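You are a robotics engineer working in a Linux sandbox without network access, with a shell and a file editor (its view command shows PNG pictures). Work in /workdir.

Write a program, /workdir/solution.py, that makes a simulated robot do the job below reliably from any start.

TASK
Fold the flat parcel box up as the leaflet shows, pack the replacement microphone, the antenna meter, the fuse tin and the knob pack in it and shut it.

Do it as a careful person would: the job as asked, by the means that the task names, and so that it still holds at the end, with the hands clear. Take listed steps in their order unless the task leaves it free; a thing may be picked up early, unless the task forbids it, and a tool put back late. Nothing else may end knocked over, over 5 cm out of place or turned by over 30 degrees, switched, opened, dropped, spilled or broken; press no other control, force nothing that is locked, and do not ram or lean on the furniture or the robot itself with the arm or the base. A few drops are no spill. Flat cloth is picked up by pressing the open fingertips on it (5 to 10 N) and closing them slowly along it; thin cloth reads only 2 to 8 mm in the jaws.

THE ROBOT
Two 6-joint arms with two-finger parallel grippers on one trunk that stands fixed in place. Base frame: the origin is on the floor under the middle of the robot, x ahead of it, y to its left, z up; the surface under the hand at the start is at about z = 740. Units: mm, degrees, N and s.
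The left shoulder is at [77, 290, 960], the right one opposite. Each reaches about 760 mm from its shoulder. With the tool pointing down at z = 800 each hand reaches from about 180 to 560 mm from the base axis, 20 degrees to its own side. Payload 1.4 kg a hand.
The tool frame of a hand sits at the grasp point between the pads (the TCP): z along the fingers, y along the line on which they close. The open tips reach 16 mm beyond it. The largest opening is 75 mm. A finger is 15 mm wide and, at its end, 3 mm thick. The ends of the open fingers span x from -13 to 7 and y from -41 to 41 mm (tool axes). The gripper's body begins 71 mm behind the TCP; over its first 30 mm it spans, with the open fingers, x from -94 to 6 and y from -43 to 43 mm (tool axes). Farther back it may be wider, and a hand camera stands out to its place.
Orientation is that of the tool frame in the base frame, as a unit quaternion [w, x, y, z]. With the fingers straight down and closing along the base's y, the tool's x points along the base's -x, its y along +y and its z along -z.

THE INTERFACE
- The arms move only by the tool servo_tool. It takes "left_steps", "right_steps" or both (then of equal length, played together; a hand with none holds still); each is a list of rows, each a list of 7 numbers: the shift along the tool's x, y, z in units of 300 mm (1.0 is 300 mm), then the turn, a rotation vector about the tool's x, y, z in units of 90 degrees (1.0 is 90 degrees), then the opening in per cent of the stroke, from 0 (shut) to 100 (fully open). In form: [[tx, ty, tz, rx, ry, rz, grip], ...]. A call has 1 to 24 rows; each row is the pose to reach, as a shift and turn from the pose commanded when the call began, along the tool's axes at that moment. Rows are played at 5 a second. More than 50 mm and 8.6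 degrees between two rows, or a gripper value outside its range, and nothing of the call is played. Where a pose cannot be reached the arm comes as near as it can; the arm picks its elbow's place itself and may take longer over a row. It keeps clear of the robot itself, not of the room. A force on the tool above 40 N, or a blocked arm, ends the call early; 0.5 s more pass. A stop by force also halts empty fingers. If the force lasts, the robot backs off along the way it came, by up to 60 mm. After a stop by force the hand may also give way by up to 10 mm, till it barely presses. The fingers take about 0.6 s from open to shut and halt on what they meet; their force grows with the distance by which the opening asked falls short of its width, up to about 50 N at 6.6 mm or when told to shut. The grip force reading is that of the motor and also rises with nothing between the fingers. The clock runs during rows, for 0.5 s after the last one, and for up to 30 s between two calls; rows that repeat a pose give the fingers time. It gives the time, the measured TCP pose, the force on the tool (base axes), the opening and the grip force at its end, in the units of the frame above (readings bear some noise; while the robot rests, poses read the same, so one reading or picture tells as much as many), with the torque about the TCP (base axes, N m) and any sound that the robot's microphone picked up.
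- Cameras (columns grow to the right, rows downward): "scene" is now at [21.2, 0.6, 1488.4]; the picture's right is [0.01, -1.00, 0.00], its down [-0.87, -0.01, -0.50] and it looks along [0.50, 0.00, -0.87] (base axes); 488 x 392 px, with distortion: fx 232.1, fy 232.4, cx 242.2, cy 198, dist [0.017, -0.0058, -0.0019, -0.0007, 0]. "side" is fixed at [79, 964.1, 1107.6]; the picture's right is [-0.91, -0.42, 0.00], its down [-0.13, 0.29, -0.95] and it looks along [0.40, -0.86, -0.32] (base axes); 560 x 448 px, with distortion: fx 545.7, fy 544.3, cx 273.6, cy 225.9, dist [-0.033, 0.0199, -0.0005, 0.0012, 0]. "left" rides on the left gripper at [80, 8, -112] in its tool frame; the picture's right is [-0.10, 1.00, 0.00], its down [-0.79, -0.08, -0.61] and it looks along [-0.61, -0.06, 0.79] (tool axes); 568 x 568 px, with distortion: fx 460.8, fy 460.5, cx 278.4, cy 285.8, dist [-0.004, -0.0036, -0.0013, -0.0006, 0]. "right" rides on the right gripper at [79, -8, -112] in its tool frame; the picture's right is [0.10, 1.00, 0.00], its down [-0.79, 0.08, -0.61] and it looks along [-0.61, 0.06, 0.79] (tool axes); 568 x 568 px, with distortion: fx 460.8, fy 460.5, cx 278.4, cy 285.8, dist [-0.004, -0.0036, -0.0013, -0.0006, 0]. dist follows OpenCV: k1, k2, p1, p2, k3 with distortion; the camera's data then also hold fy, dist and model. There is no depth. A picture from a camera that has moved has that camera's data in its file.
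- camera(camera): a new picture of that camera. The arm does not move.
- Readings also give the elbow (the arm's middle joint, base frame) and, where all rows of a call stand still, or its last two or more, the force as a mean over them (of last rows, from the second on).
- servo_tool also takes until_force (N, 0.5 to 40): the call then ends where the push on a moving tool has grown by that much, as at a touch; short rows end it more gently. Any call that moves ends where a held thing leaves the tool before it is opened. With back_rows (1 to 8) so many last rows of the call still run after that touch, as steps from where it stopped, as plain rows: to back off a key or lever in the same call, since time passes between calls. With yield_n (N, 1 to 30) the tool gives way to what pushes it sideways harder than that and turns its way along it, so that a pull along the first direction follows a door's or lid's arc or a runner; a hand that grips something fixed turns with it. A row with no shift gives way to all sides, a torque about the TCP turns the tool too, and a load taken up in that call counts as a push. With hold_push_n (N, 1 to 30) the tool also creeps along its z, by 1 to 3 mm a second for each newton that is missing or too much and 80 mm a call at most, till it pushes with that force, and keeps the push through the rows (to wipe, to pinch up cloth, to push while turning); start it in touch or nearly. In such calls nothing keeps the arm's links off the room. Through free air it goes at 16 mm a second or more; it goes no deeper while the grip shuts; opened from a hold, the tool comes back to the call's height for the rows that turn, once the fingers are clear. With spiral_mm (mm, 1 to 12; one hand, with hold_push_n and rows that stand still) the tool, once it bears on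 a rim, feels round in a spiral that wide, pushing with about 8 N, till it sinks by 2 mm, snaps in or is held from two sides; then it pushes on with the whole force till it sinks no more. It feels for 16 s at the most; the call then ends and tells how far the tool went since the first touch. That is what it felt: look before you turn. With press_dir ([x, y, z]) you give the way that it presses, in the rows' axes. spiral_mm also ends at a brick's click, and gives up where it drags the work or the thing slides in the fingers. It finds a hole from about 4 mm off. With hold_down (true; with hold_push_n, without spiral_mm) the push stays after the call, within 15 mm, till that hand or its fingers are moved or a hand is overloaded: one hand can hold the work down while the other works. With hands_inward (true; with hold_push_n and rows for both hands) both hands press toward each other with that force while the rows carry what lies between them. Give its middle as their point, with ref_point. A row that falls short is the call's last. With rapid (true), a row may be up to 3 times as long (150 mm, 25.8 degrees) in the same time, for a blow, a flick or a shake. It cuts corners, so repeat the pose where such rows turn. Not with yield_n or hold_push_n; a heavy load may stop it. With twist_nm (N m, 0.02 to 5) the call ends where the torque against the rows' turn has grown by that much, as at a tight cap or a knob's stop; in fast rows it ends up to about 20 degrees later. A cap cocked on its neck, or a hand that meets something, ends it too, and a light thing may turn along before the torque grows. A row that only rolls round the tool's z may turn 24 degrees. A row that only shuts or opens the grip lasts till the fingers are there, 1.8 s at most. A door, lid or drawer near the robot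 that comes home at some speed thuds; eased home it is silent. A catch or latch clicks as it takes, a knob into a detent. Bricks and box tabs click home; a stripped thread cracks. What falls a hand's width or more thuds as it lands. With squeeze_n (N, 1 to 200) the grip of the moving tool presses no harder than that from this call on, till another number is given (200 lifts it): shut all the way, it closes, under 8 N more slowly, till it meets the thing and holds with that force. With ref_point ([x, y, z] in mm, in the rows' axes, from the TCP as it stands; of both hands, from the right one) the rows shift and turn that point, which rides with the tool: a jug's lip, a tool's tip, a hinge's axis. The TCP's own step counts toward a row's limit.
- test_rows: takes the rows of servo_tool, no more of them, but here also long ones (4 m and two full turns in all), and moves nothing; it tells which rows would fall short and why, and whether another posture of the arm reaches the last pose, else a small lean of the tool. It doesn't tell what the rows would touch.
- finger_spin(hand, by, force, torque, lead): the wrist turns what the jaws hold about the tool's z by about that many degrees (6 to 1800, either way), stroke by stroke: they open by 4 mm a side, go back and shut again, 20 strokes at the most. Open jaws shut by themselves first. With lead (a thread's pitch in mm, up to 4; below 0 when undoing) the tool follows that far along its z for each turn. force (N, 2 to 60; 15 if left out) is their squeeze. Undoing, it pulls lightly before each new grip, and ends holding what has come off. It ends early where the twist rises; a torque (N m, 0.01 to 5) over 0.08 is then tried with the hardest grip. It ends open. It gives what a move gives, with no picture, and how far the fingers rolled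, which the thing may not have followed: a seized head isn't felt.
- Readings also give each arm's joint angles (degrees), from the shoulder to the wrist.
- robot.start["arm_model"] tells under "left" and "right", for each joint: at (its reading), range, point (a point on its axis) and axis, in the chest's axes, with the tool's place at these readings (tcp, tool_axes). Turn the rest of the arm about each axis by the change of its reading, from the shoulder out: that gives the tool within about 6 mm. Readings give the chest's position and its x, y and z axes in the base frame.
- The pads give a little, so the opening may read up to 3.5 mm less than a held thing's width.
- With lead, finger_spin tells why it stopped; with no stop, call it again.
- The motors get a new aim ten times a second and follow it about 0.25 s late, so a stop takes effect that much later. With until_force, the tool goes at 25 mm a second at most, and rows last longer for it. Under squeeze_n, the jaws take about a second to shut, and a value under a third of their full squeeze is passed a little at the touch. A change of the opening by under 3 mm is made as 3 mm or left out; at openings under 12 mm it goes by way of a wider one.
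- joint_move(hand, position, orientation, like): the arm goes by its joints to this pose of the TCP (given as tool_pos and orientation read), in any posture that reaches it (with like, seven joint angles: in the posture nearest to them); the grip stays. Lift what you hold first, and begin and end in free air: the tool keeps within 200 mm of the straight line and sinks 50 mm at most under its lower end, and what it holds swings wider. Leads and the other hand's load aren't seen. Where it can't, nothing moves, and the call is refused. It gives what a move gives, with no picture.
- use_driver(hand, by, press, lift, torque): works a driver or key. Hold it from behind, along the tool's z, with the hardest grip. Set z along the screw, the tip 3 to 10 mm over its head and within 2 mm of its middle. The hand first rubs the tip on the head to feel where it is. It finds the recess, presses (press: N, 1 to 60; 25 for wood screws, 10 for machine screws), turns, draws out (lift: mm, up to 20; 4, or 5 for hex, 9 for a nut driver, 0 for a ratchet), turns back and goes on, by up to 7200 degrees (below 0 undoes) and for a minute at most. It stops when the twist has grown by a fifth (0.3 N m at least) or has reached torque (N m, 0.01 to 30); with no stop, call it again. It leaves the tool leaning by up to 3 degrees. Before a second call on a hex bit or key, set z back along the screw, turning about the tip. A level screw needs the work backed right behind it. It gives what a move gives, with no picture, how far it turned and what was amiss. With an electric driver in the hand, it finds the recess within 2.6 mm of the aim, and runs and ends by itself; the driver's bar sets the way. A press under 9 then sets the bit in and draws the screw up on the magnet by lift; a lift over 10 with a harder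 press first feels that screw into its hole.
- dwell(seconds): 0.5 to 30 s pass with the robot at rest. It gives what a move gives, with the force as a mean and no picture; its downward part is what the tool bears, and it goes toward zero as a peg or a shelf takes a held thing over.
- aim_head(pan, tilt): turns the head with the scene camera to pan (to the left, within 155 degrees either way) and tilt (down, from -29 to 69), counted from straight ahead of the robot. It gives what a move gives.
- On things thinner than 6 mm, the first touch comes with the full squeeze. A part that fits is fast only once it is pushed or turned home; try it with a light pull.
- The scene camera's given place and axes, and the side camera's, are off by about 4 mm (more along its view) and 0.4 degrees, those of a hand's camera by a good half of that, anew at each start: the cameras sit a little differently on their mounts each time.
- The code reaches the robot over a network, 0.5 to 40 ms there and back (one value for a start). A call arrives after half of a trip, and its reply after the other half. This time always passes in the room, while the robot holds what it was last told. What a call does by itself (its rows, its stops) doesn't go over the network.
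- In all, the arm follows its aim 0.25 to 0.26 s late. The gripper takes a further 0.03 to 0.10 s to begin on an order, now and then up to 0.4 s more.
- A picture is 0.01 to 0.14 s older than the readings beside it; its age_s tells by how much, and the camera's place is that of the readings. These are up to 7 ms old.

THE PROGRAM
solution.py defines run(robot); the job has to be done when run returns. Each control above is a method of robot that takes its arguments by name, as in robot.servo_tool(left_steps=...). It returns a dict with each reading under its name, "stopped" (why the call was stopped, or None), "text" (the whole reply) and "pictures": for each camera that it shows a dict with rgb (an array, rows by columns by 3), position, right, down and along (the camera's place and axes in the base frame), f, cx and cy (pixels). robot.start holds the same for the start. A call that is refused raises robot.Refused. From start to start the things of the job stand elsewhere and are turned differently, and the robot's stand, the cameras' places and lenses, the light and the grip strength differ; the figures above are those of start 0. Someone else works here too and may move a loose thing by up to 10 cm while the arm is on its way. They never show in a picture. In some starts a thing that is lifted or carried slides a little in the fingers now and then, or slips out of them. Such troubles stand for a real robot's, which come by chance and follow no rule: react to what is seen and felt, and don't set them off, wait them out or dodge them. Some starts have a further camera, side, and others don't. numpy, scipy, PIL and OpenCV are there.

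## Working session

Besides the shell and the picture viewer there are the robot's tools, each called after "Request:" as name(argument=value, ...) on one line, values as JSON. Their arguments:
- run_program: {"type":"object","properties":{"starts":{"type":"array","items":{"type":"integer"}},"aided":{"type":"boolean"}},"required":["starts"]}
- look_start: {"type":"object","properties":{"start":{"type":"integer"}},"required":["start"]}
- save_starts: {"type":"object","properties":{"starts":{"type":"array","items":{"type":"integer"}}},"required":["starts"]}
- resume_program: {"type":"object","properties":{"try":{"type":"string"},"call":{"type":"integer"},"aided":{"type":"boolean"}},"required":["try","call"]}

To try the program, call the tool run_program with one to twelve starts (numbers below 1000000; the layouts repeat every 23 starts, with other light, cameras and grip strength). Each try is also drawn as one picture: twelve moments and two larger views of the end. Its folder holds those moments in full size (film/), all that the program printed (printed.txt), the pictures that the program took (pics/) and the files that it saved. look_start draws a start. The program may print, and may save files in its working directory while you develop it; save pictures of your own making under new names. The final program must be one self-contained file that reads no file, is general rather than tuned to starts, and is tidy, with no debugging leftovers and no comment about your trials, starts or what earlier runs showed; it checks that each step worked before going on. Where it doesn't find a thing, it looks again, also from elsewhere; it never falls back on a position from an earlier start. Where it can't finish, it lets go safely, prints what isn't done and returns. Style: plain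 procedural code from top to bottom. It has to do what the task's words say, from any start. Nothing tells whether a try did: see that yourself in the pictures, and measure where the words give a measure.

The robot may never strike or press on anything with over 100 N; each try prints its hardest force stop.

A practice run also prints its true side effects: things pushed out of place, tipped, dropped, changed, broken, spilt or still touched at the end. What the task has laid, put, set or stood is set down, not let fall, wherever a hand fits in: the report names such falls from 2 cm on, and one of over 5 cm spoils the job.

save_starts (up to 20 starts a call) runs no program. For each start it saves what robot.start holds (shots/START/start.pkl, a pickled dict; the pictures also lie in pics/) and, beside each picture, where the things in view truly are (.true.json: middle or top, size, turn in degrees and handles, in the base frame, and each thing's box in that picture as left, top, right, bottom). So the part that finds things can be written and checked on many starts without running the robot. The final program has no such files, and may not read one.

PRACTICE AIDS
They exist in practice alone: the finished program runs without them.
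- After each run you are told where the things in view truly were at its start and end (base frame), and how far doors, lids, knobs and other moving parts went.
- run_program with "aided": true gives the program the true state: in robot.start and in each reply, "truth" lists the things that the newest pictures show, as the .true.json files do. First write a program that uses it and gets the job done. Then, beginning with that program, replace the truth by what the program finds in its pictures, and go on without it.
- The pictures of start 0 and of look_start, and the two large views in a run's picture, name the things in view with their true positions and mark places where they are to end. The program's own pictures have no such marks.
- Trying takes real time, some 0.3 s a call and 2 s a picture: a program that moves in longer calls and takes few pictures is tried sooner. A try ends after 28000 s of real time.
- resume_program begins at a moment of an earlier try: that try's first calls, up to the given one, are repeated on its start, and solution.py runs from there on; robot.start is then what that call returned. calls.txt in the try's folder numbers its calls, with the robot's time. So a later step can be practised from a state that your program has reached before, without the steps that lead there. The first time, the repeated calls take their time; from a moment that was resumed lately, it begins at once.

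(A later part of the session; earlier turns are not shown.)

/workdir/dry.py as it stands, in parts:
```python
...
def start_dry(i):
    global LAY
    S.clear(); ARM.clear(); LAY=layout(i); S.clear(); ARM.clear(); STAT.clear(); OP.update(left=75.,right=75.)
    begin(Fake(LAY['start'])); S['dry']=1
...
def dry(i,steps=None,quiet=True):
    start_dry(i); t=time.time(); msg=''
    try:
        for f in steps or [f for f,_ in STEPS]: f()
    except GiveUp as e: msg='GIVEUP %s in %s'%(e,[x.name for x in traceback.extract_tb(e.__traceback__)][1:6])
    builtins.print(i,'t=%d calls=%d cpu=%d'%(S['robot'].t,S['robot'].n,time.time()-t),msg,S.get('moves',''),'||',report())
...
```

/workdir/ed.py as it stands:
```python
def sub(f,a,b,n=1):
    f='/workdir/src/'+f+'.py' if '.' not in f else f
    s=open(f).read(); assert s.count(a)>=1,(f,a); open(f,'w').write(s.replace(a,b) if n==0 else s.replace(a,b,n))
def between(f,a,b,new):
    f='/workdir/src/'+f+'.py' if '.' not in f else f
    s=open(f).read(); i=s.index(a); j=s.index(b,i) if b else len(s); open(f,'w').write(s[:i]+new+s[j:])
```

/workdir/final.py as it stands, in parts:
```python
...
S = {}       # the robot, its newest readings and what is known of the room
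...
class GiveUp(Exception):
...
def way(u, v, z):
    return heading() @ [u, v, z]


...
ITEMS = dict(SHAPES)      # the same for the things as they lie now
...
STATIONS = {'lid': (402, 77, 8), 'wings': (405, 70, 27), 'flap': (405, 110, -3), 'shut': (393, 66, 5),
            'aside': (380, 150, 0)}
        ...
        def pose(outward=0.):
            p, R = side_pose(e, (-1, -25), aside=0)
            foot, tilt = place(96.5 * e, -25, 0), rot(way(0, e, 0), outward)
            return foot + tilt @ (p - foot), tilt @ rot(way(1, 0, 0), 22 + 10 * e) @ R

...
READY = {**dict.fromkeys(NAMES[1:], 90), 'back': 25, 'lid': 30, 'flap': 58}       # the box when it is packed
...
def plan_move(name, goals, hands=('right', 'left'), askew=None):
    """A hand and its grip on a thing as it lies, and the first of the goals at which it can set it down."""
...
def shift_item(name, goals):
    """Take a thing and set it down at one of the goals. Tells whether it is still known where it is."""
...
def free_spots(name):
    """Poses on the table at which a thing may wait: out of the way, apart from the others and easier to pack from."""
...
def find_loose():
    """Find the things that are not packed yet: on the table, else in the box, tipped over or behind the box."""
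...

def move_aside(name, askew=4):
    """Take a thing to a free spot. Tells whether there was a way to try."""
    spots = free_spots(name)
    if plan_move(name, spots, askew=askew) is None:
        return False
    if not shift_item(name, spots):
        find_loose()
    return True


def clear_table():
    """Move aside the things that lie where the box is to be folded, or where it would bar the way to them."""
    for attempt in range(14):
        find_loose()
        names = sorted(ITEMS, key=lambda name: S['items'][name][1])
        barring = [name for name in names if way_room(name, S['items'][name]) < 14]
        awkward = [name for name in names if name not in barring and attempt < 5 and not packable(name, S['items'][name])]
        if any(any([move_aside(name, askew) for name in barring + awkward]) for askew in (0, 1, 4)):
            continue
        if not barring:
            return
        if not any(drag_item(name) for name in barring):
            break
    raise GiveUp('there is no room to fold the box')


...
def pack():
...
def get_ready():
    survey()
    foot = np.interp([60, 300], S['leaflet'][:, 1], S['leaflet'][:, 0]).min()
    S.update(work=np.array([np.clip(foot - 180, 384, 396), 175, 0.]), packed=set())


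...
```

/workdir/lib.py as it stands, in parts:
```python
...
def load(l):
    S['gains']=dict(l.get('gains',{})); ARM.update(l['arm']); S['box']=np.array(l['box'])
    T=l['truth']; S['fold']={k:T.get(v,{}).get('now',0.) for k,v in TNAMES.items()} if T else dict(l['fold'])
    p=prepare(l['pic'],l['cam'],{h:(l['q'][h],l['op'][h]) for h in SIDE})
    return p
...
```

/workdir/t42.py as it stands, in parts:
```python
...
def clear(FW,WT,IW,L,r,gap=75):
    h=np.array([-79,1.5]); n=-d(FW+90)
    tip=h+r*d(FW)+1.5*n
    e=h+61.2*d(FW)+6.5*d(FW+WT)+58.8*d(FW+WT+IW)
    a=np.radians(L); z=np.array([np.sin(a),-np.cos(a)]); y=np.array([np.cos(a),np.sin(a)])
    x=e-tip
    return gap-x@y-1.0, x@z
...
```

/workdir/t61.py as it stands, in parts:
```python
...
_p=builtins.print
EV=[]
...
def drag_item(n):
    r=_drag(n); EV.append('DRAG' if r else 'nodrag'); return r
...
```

View /workdir/v/a.png

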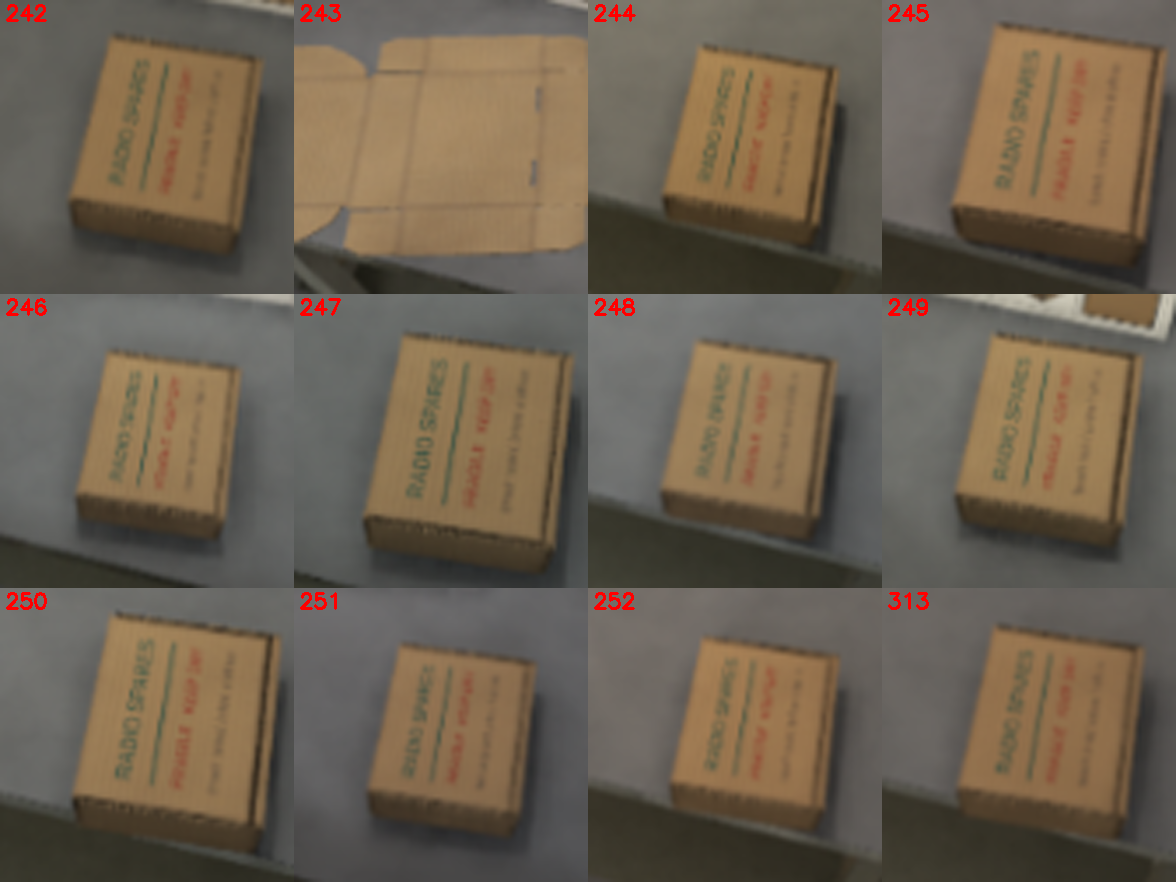

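```bash
cd /workdir && cat t60.py && echo ------- && cat t61.py && cat ed.py && cat dall.sh && cat mk.sh
```

```text
exec(open("/workdir/dry.py").read().split("if __name__")[0])
import lib as L
def pic(run,n):
    j=json.load(open('runs/%s/pics/%s.json'%(run,n))); j['rgb']=np.array(Image.open('runs/%s/pics/%s.png'%(run,n)).convert('RGB')); return j
start_dry(13); get_ready(); builtins.print('dry table',S['table'],S['leaflet'],S['work'],S['items'])
arms={h:(joints(h),opening(h)) for h in SIDE}
raw=pic('069_start243','003_scene'); balance(prepare(raw,'scene',arms)); p=prepare(raw,'scene',arms)
builtins.print('seen table',find_table(p),find_leaflet(p))
S['table']=find_table(p); S['leaflet']=find_leaflet(p); foot = np.interp([60, 300], S['leaflet'][:, 1], S['leaflet'][:, 0]).min(); S['work'][0]=np.clip(foot-180,384,396)
S['items']={k:v.copy() for k,v in LAY['items'].items()}
builtins.print({n:round(way_room(n,q)) for n,q in S['items'].items()})
for n in ('fuse tin','microphone'):
    sp=free_spots(n); builtins.print(n,len(sp),np.array(sp[::2])[:40].round().tolist(),plan_move(n,sp,askew=0))
S['items']['fuse tin']=np.array([530,-100,0.])
n='microphone'; sp=free_spots(n); builtins.print(n,len(sp),np.array(sp[::2])[:40].round().tolist(),plan_move(n,sp,askew=4))
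ims=[cv2.resize(pic('069_start243',n)['rgb'][100:290,140:390],None,fx=2.5,fy=2.5,interpolation=cv2.INTER_CUBIC) for n in ('083_scene','132_scene','157_scene','436_scene')]
sheet(ims,2)
-------
exec(open("/workdir/dry.py").read().split("if __name__")[0])
# jittered layouts: clear_table and pack in the model
def print(*a): pass
_p=builtins.print
EV=[]
def free_up(n): EV.append('free_up'); return _fu(n)
def drag_item(n):
    r=_drag(n); EV.append('DRAG' if r else 'nodrag'); return r
def note(*a): pass
def play(plans,**o):
    for h,rows in plans.items():
        g=rows[-1][1]*.75
        if g>0: OP[h]=g
        elif OP[h]>0 and not S.get('held'+h):
            fr=sys._getframe()
            while fr and fr.f_code.co_name not in ('grab','shift_item'): fr=fr.f_back
            OP[h]=0. if fr is None else fr.f_locals['width']
        S['held'+h]=g==0; ARM[h].update(told=rows[-1][0],grip=rows[-1][1])
    return True
def travel(hand,p,R,gap=None,point=TIP):
    return play({hand:sweep_joints(hand,nearest(hand,p,R,point),gap)})
def case(i,seed):
    start_dry(i); rng=np.random.default_rng(seed*100+i); EV.clear()
    get_ready()
    S['table']=tuple(np.array(S['table'])+rng.normal(0,4,2)); S['box']=S['box']+rng.normal(0,[3,3,.5])
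    its={k:v+rng.normal(0,[3,3,2]) for k,v in LAY['items'].items()}
    hull=cv2.convexHull(to_room(np.c_[BLANK,0*BLANK[:,0]])[:,:2].astype(np.float32))
    def ok(n,q):
        o=cKDTree(np.vstack([top_of(m,p) for m,p in its.items() if m!=n])[:,:2])
        return lies_free(n,q,o,12) and max(cv2.pointPolygonTest(hull,tuple(map(float,c[:2])),True) for c in top_of(n,q))<-8 and reach_to(q)<max(660,reach_to(its[n]))
    for n in (list(its) if seed%3==2 else [rng.choice(list(its))] if seed%3==1 else []):
        for _ in range(50):
            a=rng.uniform(0,2*np.pi); q=its[n]+np.r_[rng.uniform(20,100 if seed%3==1 else 60)*np.array([np.cos(a),np.sin(a)]),rng.uniform(-30,30) if seed%3==1 else rng.uniform(-180,180)]
            if ok(n,q): its[n]=q; break
    LAY['items']=its; t=time.time(); msg='ok'
    S['items']={k:v.copy() for k,v in its.items()}
    try:
        clear_table()
        S['box']=np.array(STATIONS['shut'],float); S['fold']=dict(READY)
        pack()
    except GiveUp as e: msg='GIVEUP %s'%e
    return '%d/%d %s cpu=%d %s |%s'%(i,seed,msg,time.time()-t,' '.join(EV),S.get('moves',''))
if __name__=='__main__':
    for a in sys.argv[1:]:
        if '/' in a: _p(case(*map(int,a.split('/'))),flush=True)
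        else:
            for i in range(23): _p(case(i,int(a)),flush=True)
def sub(f,a,b,n=1):
    f='/workdir/src/'+f+'.py' if '.' not in f else f
    s=open(f).read(); assert s.count(a)>=1,(f,a); open(f,'w').write(s.replace(a,b) if n==0 else s.replace(a,b,n))
def between(f,a,b,new):
    f='/workdir/src/'+f+'.py' if '.' not in f else f
    s=open(f).read(); i=s.index(a); j=s.index(b,i) if b else len(s); open(f,'w').write(s[:i]+new+s[j:])
#!/bin/bash
cd /workdir; (python dry.py 0 1 2 3 4 5 6 7 8 9 10 11 > v/d1.txt 2>&1 & python dry.py 12 13 14 15 16 17 18 19 20 21 22 > v/d2.txt 2>&1; wait); cat v/d1.txt v/d2.txt
#!/bin/bash
cd /workdir; cat src/a_kin.py src/b_move.py src/c_see.py src/cc_track.py src/cd_things.py $(ls src/[d-z]_*.py) src/dbg.py "$@" > solution.py; python -m py_compile solution.py
```

```bash
cd /workdir && ./mk.sh && time python t60.py; cp final.py solution.py; sed -n 1,200p dry.py | head -120
```

```text
dry table (np.float64(261.0), np.float64(-178.0)) [[674.53 212.  ]
 [686.98 635.  ]] [396. 175.   0.] {}
seen table (np.float64(258.0), np.float64(-175.0)) [[666.43 206.  ]
 [680.45 629.  ]]
{'microphone': -99, 'antenna meter': 23, 'fuse tin': -51, 'knob pack': 20}
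fuse tin 64 [[533.0, -76.0, 0.0], [533.0, -64.0, 0.0], [548.0, -124.0, 0.0], [548.0, -112.0, 0.0], [548.0, -100.0, 0.0], [548.0, -88.0, 0.0], [548.0, -76.0, 0.0], [548.0, -64.0, 0.0], [548.0, -52.0, 0.0], [563.0, -124.0, 0.0], [563.0, -112.0, 0.0], [563.0, -100.0, 0.0], [533.0, -76.0, 30.0], [563.0, -76.0, 0.0], [548.0, -112.0, 30.0], [578.0, -124.0, 0.0], [578.0, -100.0, 0.0], [578.0, -76.0, 0.0], [563.0, -112.0, 30.0], [563.0, -88.0, 30.0], [563.0, -76.0, 30.0], [563.0, -52.0, 30.0], [563.0, -40.0, 30.0], [533.0, -100.0, 30.0], [518.0, -64.0, 30.0], [578.0, -136.0, 0.0], [548.0, -148.0, 0.0], [518.0, -76.0, 30.0], [578.0, -148.0, 0.0], [563.0, -148.0, 30.0], [533.0, -148.0, 30.0], [593.0, -148.0, 30.0]] ('right', (180, 8, 0), 62, array([ 533., -148.,   30.]))
microphone 64 [[548.0, -76.0, 0.0], [548.0, -64.0, 0.0], [548.0, -88.0, 0.0], [563.0, -124.0, 0.0], [563.0, -112.0, 0.0], [563.0, -100.0, 0.0], [563.0, -88.0, 0.0], [563.0, -76.0, 0.0], [563.0, -64.0, 0.0], [563.0, -52.0, 0.0], [548.0, -112.0, 0.0], [548.0, -124.0, 0.0], [578.0, -124.0, 0.0], [578.0, -100.0, 0.0], [578.0, -76.0, 0.0], [563.0, -124.0, 30.0], [563.0, -88.0, 30.0], [593.0, -112.0, 0.0], [563.0, -52.0, 30.0], [533.0, -64.0, 30.0], [578.0, -100.0, 30.0], [578.0, -64.0, 30.0], [593.0, -112.0, 30.0], [578.0, -136.0, 0.0], [533.0, -76.0, 30.0], [578.0, -136.0, 30.0], [533.0, -88.0, 0.0], [548.0, -148.0, 0.0], [533.0, -124.0, 0.0], [548.0, -136.0, 30.0], [518.0, -64.0, 30.0], [563.0, -40.0, 0.0]] ('right', (180, 8, 0), 72, array([ 533., -124.,    0.]))
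microphone 2 [[563.0, -40.0, 0.0]] None
exec(open("/workdir/lib.py").read())
import inspect as _insp, builtins, traceback, os
TN={'replacement microphone':'microphone','antenna meter':'antenna meter','fuse tin':'fuse tin','knob pack':'knob pack'}
def layout(i):
    f='v/lay%d.pkl'%i
    if os.path.exists(f): return pickle.load(open(f,'rb'))
    s=pickle.load(open(f'shots/{i}/start.pkl','rb'))
    class R: start=s
    begin(R)
    p=prepare(s['pictures']['scene'],'scene',{h:(joints(h),opening(h)) for h in SIDE})
    T={}
    for cam in ('side','left','right','scene'):
        if os.path.exists(f'shots/{i}/pics/000_{cam}.true.json'): T.update({t['name']:t for t in json.load(open(f'shots/{i}/pics/000_{cam}.true.json'))['things']})
    b=T['flat parcel box']; S['box']=np.r_[b['centre'][:2],b['yaw']]
    L=T.get('box leaflet')
    s.pop('pictures')
    d=dict(start=s,box=S['box'],table=find_table(p),L=L,items={n:np.r_[T[k]['centre'][:2],T[k]['yaw']+90] for k,n in TN.items()},seen=find_leaflet(p))
    pickle.dump(d,open(f,'wb')); return d
STAT={}; VERB=[0]
def print(*a):
    if VERB[0] or "travel" in str(a[0]): builtins.print(*a)

def stack():
    f=sys._getframe(); out=[]
    while f: out.append(f.f_code.co_name); f=f.f_back
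    return out
TOP=('learn_arms','clear_table','slide_blank','pinch_side','sweep_side','hold_down','fold_ear','pinch_up','roll_front','lift_front','crease_top','seat_front','carry_box','raise_lid','fold_wing','fold_flap','pack','shut_lid','fold_front','park')
def tag():
    s=stack(); t=[n for n in s if n in TOP]
    return (t[-1] if t and t[-1] in ('slide_blank','raise_lid','clear_table','pack') else t[0] if t else 'other')+('.t' if 'travel' in s else '')
def note(key,v):
    d=STAT.setdefault(tag(),{}); d[key]=min(d.get(key,999),v)
class Fake:
    class Refused(Exception): pass
    def __init__(s,start): s.start=start; s.t=0; s.n=0
    def servo_tool(s,**a):
        s.t+=.5+.2*max(len(v) for k,v in a.items() if 'steps' in k); s.n+=1
        return dict(stopped=None,t=s.t,heard='click, click' if 'seat_front' in stack() else '')
    def dwell(s,seconds): s.t+=seconds; return dict(stopped=None,t=s.t)
    def aim_head(s,**a): return {}
OP={'left':75.,'right':75.}
_motors=motors
def motors(h): return ARM[h]['q'] if 'q' in ARM.get(h,{}) and S.get('dry') else _motors(h)
def joints(h): return motors(h)
def opening(h): return OP[h]
_play=play; _nearest=nearest
def nearest(hand,p,R,point):
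    S['eased']=0; r=solve(hand,p-R@point,R)[1]
    try: return _nearest(hand,p,R,point)
    finally:
        if 'inspect' not in stack(): note('joint',r); note('-eased',-S['eased'])
def play(plans,**o):
    st_=stack()
    for h,rows in plans.items():
        g=rows[-1][1]*.75
        if g>0: OP[h]=g
        elif OP[h]>0 and not S.get('held'+h):
            fr=sys._getframe()
            while fr and fr.f_code.co_name not in ('grab','shift_item','pinch_up','roll_front','take_side','seat_front'): fr=fr.f_back
            if fr is None or 'travel' in st_: OP[h]=0.
            elif fr.f_code.co_name=='seat_front': OP[h]=9.
            elif fr.f_code.co_name=='take_side': OP[h]=2.8
            elif fr.f_code.co_name=='pinch_up': OP[h]=fr.f_locals['width']
            elif fr.f_code.co_name=='roll_front': OP[h]=9. if 'lean' in fr.f_locals and 'angle' in fr.f_locals and fr.f_locals['angle']>150 else 0.
            else: OP[h]=fr.f_locals['width']
        S['held'+h]=g==0
        if S.get('leaflet') is not None:
            pts=leaflet_points(); its=[top_of(n,q) for n,q in S['items'].items()]
            for row in rows[::2]+rows[-1:]:
                p,R=true_pose(h,row[2]); p=p+R@TIP
                m,r=balls(h,row[2],OP[h]); note('leaf',(cKDTree(pts).query(m)[0]-r).min())
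                hull=(HULL[HULL[:,2]<0]-TIP)@R.T+p; note('table',hull[:,2].min()-TABLE); note('stand',stand_room(h,row[0],OP[h]))
                if its and 'shift_item' not in st_: note('items',hand_room(p,R,OP[h],np.vstack(its)) if hull[:,2].min()<TABLE+80 or p[2]<TABLE+60 else 60)
                if 'travel' in st_ and S.get('deep'): note('box',(cKDTree(obstacles()).query(m)[0]-r).min())
    S['room']=999
    try: return _play(plans,**o)
    finally: note('arms',S['room'])
def st(h,t='',point=TIP):
    if VERB[0]: print(t,h,heading().T@(where(h,point)-place(0,0,0)),ARM[h]['q'].round(),OP[h])
def look(camera,ranges=None,spread=5,picture=None):
    S['robot'].t+=3; S['lost']=False
    if 'front' in (ranges or {}):
        S['lifts']=S.get('lifts',0)+1
    if 'inner' in (ranges or {}) and S['fold']['inner']>5: S['fold']['inner']=7
    if 'flap' in (ranges or {}) and 'fold_flap' in stack() and S['fold']['flap']>50: S['fold'].update(back=25,lid=33,flap=55)
    return True
def mark(n): pass
_fu=free_up
def free_up(n):
    builtins.print('   free_up',n); return _fu(n)
_drag=drag_item
def drag_item(n):
    r=_drag(n); builtins.print('   drag',n,r); return r
_shift=shift_item
def shift_item(n,g):
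    a=S['items'][n].copy(); c=plan_move(n,g); r=_shift(n,g)
    if not floor_under(g[0]): S['moves']=S.get('moves','')+' %s%s:%s%s'%('P' if S['fold']['front']>0 else '',n[0],c[0][0],str(c[1]).replace(' ','') if c[1][0]%180 or c[1][2] else '')
    elif c[1][0]%180 or c[1][2]: S['moves']=S.get('moves','')+' IN%s%s'%(n[0],str(c[1]).replace(' ',''))
    return r
def settle(hand,point=TIP,within=1): S['robot'].t+=2
def sight(hand,name,reach=35,picture=None): return True
def photo(n): return {'hidden':np.zeros(1)}
def blot(*a): pass
def spot_items(*a): return {}
def match_item(picture,name,c,*a): return c,1.
def find_items(names):
    for h in SIDE: park(h)
    for n in names: S['items'].setdefault(n,LAY['items'][n])
    return True
def survey():
    play({hand: sweep_joints(hand, nearest(hand, *rest_pose(hand), TIP), 75) for hand in SIDE})
    S['box']=LAY['box'].copy(); x=max(to_room(np.c_[BLANK,0*BLANK[:,0]])[:,0].max()+25,555)
    S.update(table=LAY['table'],leaflet=LAY.get('leaflet',np.array([[x,S['box'][1]-130],[x,S['box'][1]+290]])),pan=15)
def start_dry(i):
    global LAY
    S.clear(); ARM.clear(); LAY=layout(i); S.clear(); ARM.clear(); STAT.clear(); OP.update(left=75.,right=75.)
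    begin(Fake(LAY['start'])); S['dry']=1
LIM={'joint':0,'-eased':-.1,'leaf':25,'table':12,'stand':16,'items':1,'arms':13,'box':8}
def report(lim=LIM):
    return ' | '.join(t+' '+' '.join('%s=%d'%(k,v) for k,v in d.items() if v<lim[k]) for t,d in STAT.items() if any(v<lim[k] for k,v in d.items()))
real	0m2.505s
user	0m2.555s
sys	0m0.123s
```

```bash
cd /workdir && cat src/z_run.py && grep -n "def obstacles" -A25 src/*.py && grep -n "def hand_room" -A22 src/*.py && grep -n "def leaflet_points" -A10 src/*.py && grep -n "def top_of" -A10 src/*.py
```

```text
# ---------------------------------------------------------------- the job

def get_ready():
    survey()
    foot = np.interp([60, 300], S['leaflet'][:, 1], S['leaflet'][:, 0]).min()
    S.update(work=np.array([np.clip(foot - 180, 384, 396), 175, 0.]), packed=set())


def withdraw():
    """Set down whatever is held, open the fingers and take the hands away."""
    for hand in SIDE:
        try:
            if opening(hand) > 12 and S['read'][hand + '_gripper_force'] > 15:
                move(hand, (np.r_[where(hand)[:2], TABLE + 8], None), step=5)
            if where(hand)[2] < TABLE + 130 or opening(hand) < 12:
                let_go(hand, min(75, opening(hand) + 25))
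            park(hand)
        except Exception as reason:
            print('The %s hand could not be taken away: %s.' % (hand, reason))


STEPS = [(get_ready, 'finding the box'), (clear_table, 'making room'), (fold_sides, 'folding the sides'),
         (fold_ears, 'folding the ears'), (fold_front, 'folding the front wall'), (fold_lid, 'folding the lid'),
         (pack, 'packing'), (shut_lid, 'shutting the box')]


def run(robot):
    begin(robot)
    for index, (step, title) in enumerate(STEPS):
        try:
            step()
        except Exception as reason:
            print('Stopped: %s. Not done: %s.' % (reason, ', '.join(title for _, title in STEPS[index:])))
            break
    withdraw()
src/d_survey.py:39:def obstacles(without=None):
src/d_survey.py-40-    """Points on the box, the leaflet and the things to pack."""
src/d_survey.py-41-    parts = [points @ R.T + shift for R, shift, points in zip(*panel_frames(S['box'], S['fold']), SHEETS)]
src/d_survey.py-42-    parts += [top_of(name, pose) + floor_under(pose) * Z for name, pose in S['items'].items() if name != without]
src/d_survey.py-43-    points = np.vstack(parts + [leaflet_points()])
src/d_survey.py-44-    return points[points[:, 2] > TABLE + 8]
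src/d_survey.py-45-
src/d_survey.py-46-
src/d_survey.py-47-def hand_room(p, R, gap, points):
src/d_survey.py-48-    """The room between a hand, with its fingertips at p, and some points or the table."""
src/d_survey.py-49-    x, y, z = ((points - p) @ R + TIP).T
src/d_survey.py-50-    y = np.abs(y)
src/d_survey.py-51-    thick, back = np.interp(-z, (-16, 20, 54), (3, 10, 24)), np.interp(-z, (-16, 20, 54), (-6, -36, -62))
src/d_survey.py-52-    parts = [(z - 16, -72 - z, x - 6.5, .75 * (back - x), gap / 2 - y, y - gap / 2 - thick),
src/d_survey.py-53-             (z + 75, -190 - z, x - 11, -98 - x, y - 47), (z + 94, -140 - z, x - 104, -x, y - 34)]
src/d_survey.py-54-    hull = (HULL[HULL[:, 2] < 0] - TIP) @ R.T + p
src/d_survey.py-55-    return min(min(np.max(part, axis=0).min() for part in parts), hull[:, 2].min() - TABLE - 4)
src/d_survey.py-56-
src/d_survey.py-57-
src/d_survey.py-58-def stand_room(hand, q, gap=75):
src/d_survey.py-59-    """The room between a hand, as it truly is and as it is read, and the slab that the arms stand on."""
src/d_survey.py-60-    rings = [(-6, 3, 16), (-36, 10, -20), (-64, 18, -40), (-92, 26, -58), (-94, 43 - gap / 2, -100)]
src/d_survey.py-61-    hull = [(x, s * (gap / 2 + y), z) for back, y, z in rings for x in (back, 7) for s in (-1, 1)]
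src/d_survey.py-62-    hull += [(98, s * 26, z) for s in (-1, 1) for z in (-105, -140)]
src/d_survey.py-63-    points = np.vstack([hull @ R.T + p for p, R in (true_pose(hand, q), forward(hand, q)[:2])])
src/d_survey.py-64-    return np.linalg.norm(np.maximum(np.abs(points - [0, 0, 823]) - [160, 425, 37], 0), axis=1).min()
src/d_survey.py:47:def hand_room(p, R, gap, points):
src/d_survey.py-48-    """The room between a hand, with its fingertips at p, and some points or the table."""
src/d_survey.py-49-    x, y, z = ((points - p) @ R + TIP).T
src/d_survey.py-50-    y = np.abs(y)
src/d_survey.py-51-    thick, back = np.interp(-z, (-16, 20, 54), (3, 10, 24)), np.interp(-z, (-16, 20, 54), (-6, -36, -62))
src/d_survey.py-52-    parts = [(z - 16, -72 - z, x - 6.5, .75 * (back - x), gap / 2 - y, y - gap / 2 - thick),
src/d_survey.py-53-             (z + 75, -190 - z, x - 11, -98 - x, y - 47), (z + 94, -140 - z, x - 104, -x, y - 34)]
src/d_survey.py-54-    hull = (HULL[HULL[:, 2] < 0] - TIP) @ R.T + p
src/d_survey.py-55-    return min(min(np.max(part, axis=0).min() for part in parts), hull[:, 2].min() - TABLE - 4)
src/d_survey.py-56-
src/d_survey.py-57-
src/d_survey.py-58-def stand_room(hand, q, gap=75):
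src/d_survey.py-59-    """The room between a hand, as it truly is and as it is read, and the slab that the arms stand on."""
src/d_survey.py-60-    rings = [(-6, 3, 16), (-36, 10, -20), (-64, 18, -40), (-92, 26, -58), (-94, 43 - gap / 2, -100)]
src/d_survey.py-61-    hull = [(x, s * (gap / 2 + y), z) for back, y, z in rings for x in (back, 7) for s in (-1, 1)]
src/d_survey.py-62-    hull += [(98, s * 26, z) for s in (-1, 1) for z in (-105, -140)]
src/d_survey.py-63-    points = np.vstack([hull @ R.T + p for p, R in (true_pose(hand, q), forward(hand, q)[:2])])
src/d_survey.py-64-    return np.linalg.norm(np.maximum(np.abs(points - [0, 0, 823]) - [160, 425, 37], 0), axis=1).min()
src/d_survey.py-65-
src/d_survey.py-66-
src/d_survey.py-67-def room_at(hand, p, R, point=TIP, gap=75):
src/d_survey.py-68-    """Degrees left at the joints, or millimetres to spare between the hand and the robot's stand, at a pose."""
src/d_survey.py-69-    q, room = solve(hand, p - R @ point, R)
src/cd_things.py:165:def leaflet_points(margin=0.):
src/cd_things.py-166-    """Points on the leaflet, which leans back from its foot."""
src/cd_things.py-167-    a, b = np.c_[S['leaflet'], [TABLE, TABLE]]
src/cd_things.py-168-    along = unit(b - a)
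src/cd_things.py-169-    slope = np.cross(along, Z) * np.cos(np.radians(55)) + Z * np.sin(np.radians(55))
src/cd_things.py-170-    return np.vstack([np.linspace(a - margin * along, b + margin * along, 22) + s * slope
src/cd_things.py-171-                      for s in np.linspace(-margin, 310 + margin, 16)])
src/d_survey.py:19:def top_of(name, pose):
src/d_survey.py-20-    """Points on the top of a thing that lies on the table."""
src/d_survey.py-21-    length, width, height = ITEMS[name][0]
src/d_survey.py-22-    us, vs = (np.linspace(-size / 2, size / 2, size // 7 + 2) for size in (length, width))
src/d_survey.py-23-    return to_room(np.stack(np.meshgrid(us, vs, [height]), -1).reshape(-1, 3), pose)
src/d_survey.py-24-
src/d_survey.py-25-
src/d_survey.py-26-def in_box(pose):
src/d_survey.py-27-    """A thing's pose in the box's frame."""
src/d_survey.py-28-    return np.r_[(heading().T @ np.r_[pose[:2] - S['box'][:2], 0])[:2], pose[2] - S['box'][2]]
src/d_survey.py-29-
```

```bash
cd /workdir && python - <<'EOF'
from ed import *
between('g_items','def move_aside(','def clear_table(','''def move_aside(name, askew=4, spots=None):
    """Take a thing to a free spot. Tells whether there was a way to try."""
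    spots = free_spots(name) if spots is None else spots
    if plan_move(name, spots, askew=askew) is None:
        return False
    if not shift_item(name, spots):
        find_loose()
    return True


def leaves_room(name, pose, other):
    """Whether the other thing could be taken to a free spot if this one lay at this pose."""
    items, S['items'] = S['items'], {**S['items'], name: pose}
    choice = plan_move(other, free_spots(other))
    S['items'] = items
    return choice is not None


def make_room(name):
    """Move another thing so that this one can be taken to a free spot. Tells whether there was a way to try."""
    for other in [other for other in ITEMS if other != name]:
        spots = [spot for spot in free_spots(other)[::2] if leaves_room(other, spot, name)]
        if move_aside(other, spots=[spot + [0, 0, flip] for spot in spots for flip in (0, 180)]):
            return True
    return False


''')
sub('g_items',"        if not any(drag_item(name) for name in barring):\n","        if not any(way(name) for way in (make_room, drag_item) for name in barring):\n")
EOF
cat > t62.py <<'EOF'
exec(open("/workdir/t61.py").read().split("if __name__=='__main__'")[0].replace('exec(open("/workdir/dry.py").read().split("if __name__")[0])','exec(open("/workdir/dry.py").read().split("if __name"+"__")[0])'))
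def pic(run,n):
    j=json.load(open('runs/%s/pics/%s.json'%(run,n))); j['rgb']=np.array(Image.open('runs/%s/pics/%s.png'%(run,n)).convert('RGB')); return j
_mr=make_room
def make_room(n):
    t=time.time(); r=_mr(n); EV.append('ROOM(%s,%s,%ds)'%(n[0],r,time.time()-t)); return r
for tin in ([530,-100,0.],[548,-100,0],[545,-90,30],[560,-80,0],[540,-110,10],[570,-100,0]):
    start_dry(13); EV.clear(); get_ready()
    S['table']=(258.,-175.); S['leaflet']=np.array([[666.43,206],[680.45,629]])
    S['items']={k:v.copy() for k,v in LAY['items'].items()}
    S['items']['fuse tin']=np.array(tin,float); msg='ok'
    try:
        clear_table(); at={n:q.round().tolist() for n,q in S['items'].items()}
        S['box']=np.array(STATIONS['shut'],float); S['fold']=dict(READY)
        pack()
    except GiveUp as e: msg='GIVEUP %s'%e; at=None
    _p(tin,msg,EV,S.get('moves'),at,flush=True)
EOF
./mk.sh && time python t62.py; cp final.py solution.py; cat src/dbg.py; grep -n "^def begin" -A22 src/*.py
```

```text
[530, -100, 0.0] ok ['ROOM(m,True,11s)']  f:r m:r {'microphone': [563.0, -52.0, 0.0], 'antenna meter': [335.0, -125.0, -63.0], 'fuse tin': [548.0, -124.0, 0.0], 'knob pack': [446.0, -101.0, 110.0]}
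[548, -100, 0] ok ['ROOM(m,True,11s)']  f:r m:r m:r m:r m:r INm(180,20,-6) {'microphone': [563.0, -40.0, 0.0], 'antenna meter': [335.0, -125.0, -63.0], 'fuse tin': [548.0, -112.0, 0.0], 'knob pack': [446.0, -101.0, 110.0]}
[545, -90, 30] ok []  m:r {'microphone': [608.0, -148.0, 0.0], 'antenna meter': [335.0, -125.0, -63.0], 'fuse tin': [545.0, -90.0, 30.0], 'knob pack': [446.0, -101.0, 110.0]}
[560, -80, 0] ok []  m:r {'microphone': [533.0, -148.0, 0.0], 'antenna meter': [335.0, -125.0, -63.0], 'fuse tin': [560.0, -80.0, 0.0], 'knob pack': [446.0, -101.0, 110.0]}
[540, -110, 10] ok []  m:r m:r m:r m:r m:r INm(180,20,-6) {'microphone': [563.0, -40.0, 0.0], 'antenna meter': [335.0, -125.0, -63.0], 'fuse tin': [540.0, -110.0, 10.0], 'knob pack': [446.0, -101.0, 110.0]}
[570, -100, 0] ok ['ROOM(m,True,10s)']  f:r m:r {'microphone': [563.0, -52.0, 0.0], 'antenna meter': [335.0, -125.0, -63.0], 'fuse tin': [548.0, -124.0, 0.0], 'knob pack': [446.0, -101.0, 110.0]}

# ---- dev helpers
import pickle, os, time, sys
np.set_printoptions(precision=1, suppress=True, linewidth=200)
LOG = []; CALLS = []; TRUTH = {}; SHOWN = {}
START = int(os.getcwd().split('start')[-1].split('_')[0]) if 'start' in os.getcwd() else -1
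import builtins, glob, traceback
def print(*a, **k):
    with open('log.txt', 'a') as f: builtins.print(*a, file=f)
_call = call
def call(name, **a):
    r = _call(name, **a); S['n'] = S.get('n', 0) + 1
    for t in r.get('truth', []): TRUTH[t['name'].replace('flat parcel box', '').strip() or 'box'] = dict(t, at=S['read']['t'])
    if name == 'servo_tool':
        CALLS.append({h: (ARM[h]['told'], ARM[h]['q'], ARM[h]['way'], joints(h), r[h + '_wrist_force'], r[h + '_moment'], ARM[h]['push']) for h in SIDE})
    extra = [(k, v) for k, v in r.items() if not any(w in k for w in ('tool_pos', 'orientation', 'force', 'moment', 'opening', 'joint', 'elbow', 'chest', 'head', 'truth', 'pictures', 'text', 'stopped', 'taken', 'so far')) and k != 't']
    if extra or r['stopped']: print('  NOTE', S['n'], r['stopped'], extra)
    if name == 'camera':
        c = a['camera']
        if c in r['pictures']: LOG.append(dict(n=S['n'], cam=c, pic=r['pictures'][c], q={h: joints(h) for h in SIDE}, op={h: opening(h) for h in SIDE}, arm=pickle.loads(pickle.dumps(ARM)), truth=dict(TRUTH), tag=S.get('tag'), gains=S['gains'], box=pickle.loads(pickle.dumps(S.get('box'))), fold=dict(S.get('fold', {}))))
    return r
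def dump():
    pickle.dump(LOG, open('log.pkl', 'wb')); pickle.dump(CALLS, open('calls.pkl', 'wb'))
def mark(name):
    pickle.dump(({k: v for k, v in S.items() if k != 'robot'}, ARM, TRUTH), open('ck_%s.pkl' % name, 'wb')); print('MARK', name, 'call', S['n'], 't', S['read']['t'])
def restore(robot, path):
    s, a, t = pickle.load(open(path, 'rb')); t = {k: dict(v, at=0) for k, v in t.items()}; S.update(s); ARM.update(a); TRUTH.update(t); S['robot'] = robot
    for h in SIDE: ARM[h].setdefault('adrift', False)
def ang():
    s = ' '.join(''.join(w[0] for w in k.split()).upper() + '=%d' % t['now'] + ('' if t['at'] > S['read']['t'] - .45 else '?') for k, t in sorted(TRUTH.items()) if 'now' in t and abs(t['now'] - SHOWN.get(k, 0)) > 1.2)
    for k, t in TRUTH.items():
        if 'now' in t and abs(t['now'] - SHOWN.get(k, 0)) > 1.2: SHOWN[k] = t['now']
    if 'box' in TRUTH:
        t = TRUTH['box']; s += ' box %s %d %d' % (np.round(t['centre']).astype(int).tolist(), t['yaw'], t['tilt'])
    return s
def st(h, tag='', point=TIP):
    c, B = place(0, 0, 0), heading()
    p, R = true_pose(h, joints(h)); w, Rw = true_pose(h, ARM[h]['q']); r = S['read']
    print(f"[{S['n']}] {tag} {h[0]}", B.T @ (p + R @ point - c), 'e', B.T @ (p + R @ point - w - Rw @ point), 'r', B.T @ turn_of(R @ Rw.T), 'f', B.T @ ARM[h]['force'], 'op', r[h + '_opening'], r[h + '_gripper_force'], ang(), 'ROOM %d' % S['room'] if S.get('room', 99) < 40 else ''); S['room'] = 99
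def peek(tag=None):
    S['tag'] = tag
    call('camera', camera='scene')
    try: call('camera', camera='side')
    except Exception: pass
    S['tag'] = None
def true_box():
    P = {'left side': (-96.5, 0), 'right side': (96.5, 0), 'front wall': (0, -79), 'back wall': (0, 79)}
    n = TRUTH['box']['at']
    A = [(0, 0)] + [P[k] for k in P if k in TRUTH and TRUTH[k]['at'] > n - 2]; B = [TRUTH['box']['centre'][:2]] + [TRUTH[k]['pivot'][:2] for k in P if k in TRUTH and TRUTH[k]['at'] > n - 2]
    A = np.array(A, float); B = np.array(B, float)
    return least_squares(lambda x: np.r_[(A @ rot(Z, x[2])[:2, :2].T + x[:2] - B).ravel(), x[2] - TRUTH['box']['yaw']], np.r_[B[0], TRUTH['box']['yaw']]).x
TNAMES = {'front': 'front wall', 'top': 'wall top', 'inner': 'inner wall', 'back': 'back wall', 'lid': 'lid', 'flap': 'lid flap'}
for _e, _n in (('near', 'left'), ('far', 'right')):
    TNAMES.update({_e + ' side': _n + ' side', _e + ' wing': _n + ' lid wing', _e + ' front ear': _n + ' front ear', _e + ' back ear': _n + ' back ear'})
def true_fold(T=None):
    T = T or TRUTH
    f = {k: T.get(v, {}).get('now', 0.) for k, v in TNAMES.items()}
    n = T['box']['at']; fresh = [k for k in ('back', 'lid', 'flap', 'near wing', 'far wing') if TNAMES[k] in T and T[TNAMES[k]]['at'] > n - 2]
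    stale = [k for k in ('back', 'lid') if k not in fresh]
    if stale and fresh:
        pose = np.r_[T['box']['centre'][:2], T['box']['yaw']]; old = np.array([S.get('fold', f)[k] for k in stale])
        def err(x):
            g = {**f, **dict(zip(stale, x))}; out = []
            for k in fresh:
                o = np.array(PANELS[k][3]); R, t = folded(k, g)
                out.append(to_room(R @ np.r_[(o.min(0) + o.max(0)) / 2, 0] + t, pose) - T[TNAMES[k]]['centre'])
            return np.r_[np.ravel(out), (x - old) / 15]
        f.update(zip(stale, least_squares(err, old).x))
    return f

def short(k): return ''.join(w[0] for w in k.split()).upper() if ' ' in k else k
def seen(camera, fit, ranges):
    if LOG: LOG[-1].update(ranges=dict(ranges), items=dict(S['items']))
    if not fit: return print('   look', S['n'], camera, 'NO FIT', ranges)
    s = '   look %d %s moved %s share %.2f n %d' % (S['n'], camera, fit['pose'] - S['box'], fit['share'], fit['count'])
    if 'box' in TRUTH:
        s += ' err %s' % (fit['pose'] - true_box()); t = true_fold()
    for k in ranges:
        s += ' %s %.0f%s u%.1f s%.1f' % (short(k), fit['fold'][k], '/%.0f' % t[k] if 'box' in TRUTH else '', fit['unsure'][k], fit['shares'][k])
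    print(s)
TITEMS = {'microphone': 'replacement microphone'}
def true_item(name):
    t = TRUTH.get(TITEMS.get(name, name))
    return None if t is None else np.r_[t['centre'][:2], t['yaw'] + 90]
def sighted(name, best, found, score):
    t = true_item(best)
    if LOG: LOG[-1].update(item=name, items=dict(S['items']))
    print('   sight', S['n'], name, '' if best == name else 'IS ' + best, found, 'score %.2f' % score, '' if t is None else 'err %s' % np.r_[(found - t)[:2], (found[2] - t[2] + 90) % 180 - 90])
def run(robot):
    begin(robot); first = 0; S['n'] = 0; note = 'DONE'
    if robot.start['t'] > 1:
        for path in sorted(glob.glob('/workdir/runs/*_start%d/ck_*.pkl' % START))[::-1]:
            s = pickle.load(open(path, 'rb'))[0]
            if abs(s['read']['t'] - robot.start['t']) < .35 and 'next' in s:
                restore(robot, path); first = [f.__name__ for f, _ in STEPS].index(S['next']); print('resumed', path); break
        else: raise Exception('no checkpoint')
    if first and 'AFTER' in globals(): AFTER()
    try:
        for step, title in STEPS[first:]:
            S['next'] = step.__name__
            if S['n']: mark(step.__name__)
            if step.__name__ == globals().get('UNTIL'): note = 'UNTIL'; break
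            step()
            if step is get_ready: print('scene', S['box'], 'table', np.array(S['table']), 'leaflet', S['leaflet'].ravel(), 'work', S['work'])
    except Exception as e:
        note = 'FAILED in %s: %r' % (S['next'], e); print(traceback.format_exc())
        try: peek('fail')
        except Exception: pass
    try:
        if note == 'DONE': withdraw(); peek('end')
    except Exception: print(traceback.format_exc())
    SHOWN.clear(); print(note, ang()); builtins.print(note, 't', S['read']['t'], 'calls', S['n'])
    dump()
src/b_move.py:98:def begin(robot):
src/b_move.py-99-    S.update(robot=robot, read=dict(robot.start), clicks=0, gains={}, items={}, box=np.zeros(3),
src/b_move.py-100-             fold={name: 0. for name in PANELS if name != 'base'})
src/b_move.py-101-    for hand in SIDE:
src/b_move.py-102-        ARM[hand] = dict(offset=np.zeros(6), shift=np.zeros(3), mount=np.zeros(6), grip=100., adrift=False,
src/b_move.py-103-                         lead=FRICTION.copy(), sag=np.zeros(6))
src/b_move.py-104-        take_over(hand)
src/b_move.py-105-
src/b_move.py-106-
src/b_move.py-107-def aim(hand, q, push, grip):
src/b_move.py-108-    """One row: the joint aims that bring the arm to q against its friction."""
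src/b_move.py-109-    arm = ARM[hand]
src/b_move.py-110-    arm['way'] = np.clip(arm['way'] + (q + push - arm['q'] - arm['push']) / .15, -1, 1)
src/b_move.py-111-    arm.update(q=q, push=push)
src/b_move.py-112-    told = q + arm['lead'] * arm['way'] + arm['sag'] + push
src/b_move.py-113-    return np.clip(told, LIMITS[:, 0] + .7, LIMITS[:, 1] - .7), grip, q
src/b_move.py-114-
src/b_move.py-115-
src/b_move.py-116-def plan(hand, stops, point=TIP, step=35., angle=7., gap=None, force=(0, 0, 0), rest=0, rows=1):
src/b_move.py-117-    """Rows that carry a tool point in straight lines through stops, each a place and tool axes."""
src/b_move.py-118-    arm = ARM[hand]
src/b_move.py-119-    p0, R0 = true_pose(hand, arm['q'])
src/b_move.py-120-    p0, push0, poses = p0 + R0 @ point, arm['push'], []
real	0m43.919s
user	0m43.829s
sys	0m0.096s
```

```bash
cd /workdir && ls runs/069_start243; head -c 3000 runs/069_start243/printed.txt; wc -l runs/069_start243/calls.txt; sed -n '60,135p' runs/069_start243/calls.txt | cut -c1-140
```

```text
calls.txt
film
film.png
pics
printed.txt
solution.py
Stopped: there is no room to fold the box. Not done: making room, folding the sides, folding the ears, folding the front wall, folding the lid, packing, shutting the box.
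396 runs/069_start243/calls.txt
60 81.3 s servo_tool
61 81.3 s camera
62 86.1 s servo_tool
63 86.8 s servo_tool
64 86.8 s camera
65 92.2 s servo_tool
66 94.0 s servo_tool
67 94.0 s camera
68 95.0 s aim_head
69 95.0 s camera
70 98.5 s aim_head
71 103.5 s servo_tool
72 105.2 s servo_tool
73 106.0 s servo_tool
74 106.9 s servo_tool
75 107.9 s servo_tool
76 108.8 s servo_tool
77 109.8 s servo_tool
78 109.8 s camera
79 111.3 s servo_tool
80 112.0 s servo_tool
81 113.0 s servo_tool
82 114.8 s servo_tool
83 117.5 s servo_tool
84 118.8 s servo_tool
85 120.2 s servo_tool
86 124.7 s servo_tool
87 125.6 s servo_tool
88 126.3 s servo_tool
89 127.3 s servo_tool
90 128.2 s servo_tool
91 129.1 s servo_tool
92 130.1 s servo_tool
93 130.8 s servo_tool
94 131.5 s servo_tool
95 132.4 s servo_tool
96 133.3 s servo_tool
97 134.3 s servo_tool
98 135.2 s servo_tool
99 136.1 s servo_tool
100 137.7 s servo_tool
101 138.4 s servo_tool
102 139.7 s servo_tool
103 141.0 s servo_tool
104 142.2 s servo_tool
105 143.1 s servo_tool
106 143.8 s servo_tool
107 144.8 s servo_tool
108 144.8 s camera
109 149.6 s servo_tool
110 150.6 s aim_head
111 150.6 s camera
112 153.9 s aim_head
113 159.7 s servo_tool
114 163.6 s servo_tool
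115 164.4 s servo_tool
116 165.3 s servo_tool
117 166.2 s servo_tool
118 167.2 s servo_tool
119 167.2 s camera
120 168.7 s servo_tool
121 169.5 s servo_tool
122 170.4 s servo_tool
123 171.5 s servo_tool
124 173.2 s servo_tool
125 174.8 s servo_tool
126 179.1 s servo_tool
127 180.3 s servo_tool
128 181.4 s servo_tool
129 186.0 s servo_tool
130 188.7 s servo_tool
131 189.8 s aim_head
132 189.8 s camera
133 193.5 s aim_head
134 194.5 s aim_head
135 194.6 s camera
```

```bash
cd /workdir && python - <<'EOF'
from ed import *
between('g_items','def leaves_room(','def clear_table(','''def spots_left(name, other, pose):
    """How many spots there would be to take a thing to if the other one lay at this pose."""
    items, S['items'] = S['items'], {**S['items'], other: pose}
    spots = free_spots(name)
    count = len(spots) if plan_move(name, spots) else 0
    S['items'] = items
    return count


def make_room(name):
    """Move another thing so that this one can be taken to a free spot. Tells whether there was a way to try."""
    for other in [other for other in ITEMS if other != name]:
        rated = [(min(spots_left(name, other, pose), 12), pose) for pose in free_spots(other)[::2]]
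        spots = [pose for count, pose in sorted(rated, key=lambda spot: -spot[0]) if count]
        if move_aside(other, spots=[pose + [0, 0, flip] for pose in spots for flip in (0, 180)]):
            return True
    return False


''')
EOF
./mk.sh && time python t62.py; cp final.py solution.py; grep -n "start" src/[a-z]*_*.py | grep -v "^src/dbg" | grep "robot.start\|\.start\b"; grep -n "^def survey" -A40 src/d_survey.py
```

```text
[530, -100, 0.0] ok ['ROOM(m,True,10s)']  f:r m:r {'microphone': [563.0, -52.0, 0.0], 'antenna meter': [335.0, -125.0, -63.0], 'fuse tin': [548.0, -124.0, 0.0], 'knob pack': [446.0, -101.0, 110.0]}
[548, -100, 0] ok ['ROOM(m,True,10s)']  f:r m:r {'microphone': [563.0, -52.0, 0.0], 'antenna meter': [335.0, -125.0, -63.0], 'fuse tin': [548.0, -124.0, 0.0], 'knob pack': [446.0, -101.0, 110.0]}
[545, -90, 30] ok []  m:r {'microphone': [608.0, -148.0, 0.0], 'antenna meter': [335.0, -125.0, -63.0], 'fuse tin': [545.0, -90.0, 30.0], 'knob pack': [446.0, -101.0, 110.0]}
[560, -80, 0] ok []  m:r {'microphone': [533.0, -148.0, 0.0], 'antenna meter': [335.0, -125.0, -63.0], 'fuse tin': [560.0, -80.0, 0.0], 'knob pack': [446.0, -101.0, 110.0]}
[540, -110, 10] ok []  m:r m:r m:r m:r m:r INm(180,20,-6) {'microphone': [563.0, -40.0, 0.0], 'antenna meter': [335.0, -125.0, -63.0], 'fuse tin': [540.0, -110.0, 10.0], 'knob pack': [446.0, -101.0, 110.0]}
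[570, -100, 0] ok ['ROOM(m,True,11s)']  f:r m:r {'microphone': [563.0, -52.0, 0.0], 'antenna meter': [335.0, -125.0, -63.0], 'fuse tin': [548.0, -124.0, 0.0], 'knob pack': [446.0, -101.0, 110.0]}
src/b_move.py:99:    S.update(robot=robot, read=dict(robot.start), clicks=0, gains={}, items={}, box=np.zeros(3),
229:def survey():
230-    play({hand: sweep_joints(hand, nearest(hand, *rest_pose(hand), TIP), 75) for hand in SIDE})
231-    for _ in range(3):
232-        find_blank()
233-        if learn_arms() and np.linalg.norm(match_box(photo('scene'), [S['box'][2]])[0] - S['box']) < 15:
234-            return
235-        for arm in ARM.values():
236-            arm.update(offset=np.zeros(6), shift=np.zeros(3), mount=np.zeros(6))
237-    raise GiveUp('the arms could not be calibrated')
238-
239-
240-def look(camera, ranges=None, spread=5., picture=None):
241-    """Bring the box's pose and some of its creases' angles up to date. Tells whether the picture showed them."""
242-    picture, ranges = picture or photo(camera), ranges or {}
243-    for name, pose in S['items'].items():
244-        blot(picture, picture['hidden'], corners_of(name, pose, 3))
245-    for wide in (spread, 2.5 * spread):
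246-        fit = fit_box(picture, S['box'], S['fold'], ranges, wide)
247-        seen(camera, fit, ranges)
248-        S['lost'] = not fit or fit['share'] < .55 or fit['count'] < 25
249-        if not S['lost']:
250-            sure = [name for name in ranges if fit['unsure'][name] < 3.6 and fit['shares'][name] > .4]
251-            S['box'] = fit['pose']
252-            S['fold'].update({name: fit['fold'][name] for name in sure})
253-            return len(sure) == len(ranges)
254-    return False
255-
256-
257-def find_box():
258-    """With both hands out of the way, see with the scene camera whether the box has been moved."""
259-    for hand in SIDE:
260-        park(hand)
261-    picture, before = photo('scene'), S['box']
262-    for _ in range(2):
263-        S['box'] = match_box(picture, before[2] + np.arange(-39, 40, 3))[0]
264-    fits = [fit_box(picture, pose, S['fold'], {}, 6) for pose in (before, S['box'])]
265-    old, new = (fit['count'] if fit else 0 for fit in fits)
266-    print('   find_box', before, S['box'], old, new)
267-    S['box'] = fits[1]['pose'] if new > 1.15 * old else before
268-
269-
real	0m40.011s
user	0m40.113s
sys	0m0.043s
```

```bash
cd /workdir && python fin.py && cp final.py solution.py && diff old/final_1700.py final.py
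```

```text
unused top []
lines 2390 long []
["print('The %s hand could not be taken away: %s.' % (hand, reason))", "print('Stopped: %s. Not done: %s.' % (reason, ', '.join(title for _, title in ST"]
2264c2264
< def move_aside(name, askew=4):
---
> def move_aside(name, askew=4, spots=None):
2266c2266
<     spots = free_spots(name)
---
>     spots = free_spots(name) if spots is None else spots
2273a2274,2292
> def spots_left(name, other, pose):
>     """How many spots there would be to take a thing to if the other one lay at this pose."""
>     items, S['items'] = S['items'], {**S['items'], other: pose}
>     spots = free_spots(name)
>     count = len(spots) if plan_move(name, spots) else 0
>     S['items'] = items
>     return count
> 
> 
> def make_room(name):
>     """Move another thing so that this one can be taken to a free spot. Tells whether there was a way to try."""
>     for other in [other for other in ITEMS if other != name]:
>         rated = [(min(spots_left(name, other, pose), 12), pose) for pose in free_spots(other)[::2]]
>         spots = [pose for count, pose in sorted(rated, key=lambda spot: -spot[0]) if count]
>         if move_aside(other, spots=[pose + [0, 0, flip] for pose in spots for flip in (0, 180)]):
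>             return True
>     return False
> 
> 
2285c2304
<         if not any(drag_item(name) for name in barring):
---
>         if not any(way(name) for way in (make_room, drag_item) for name in barring):
```

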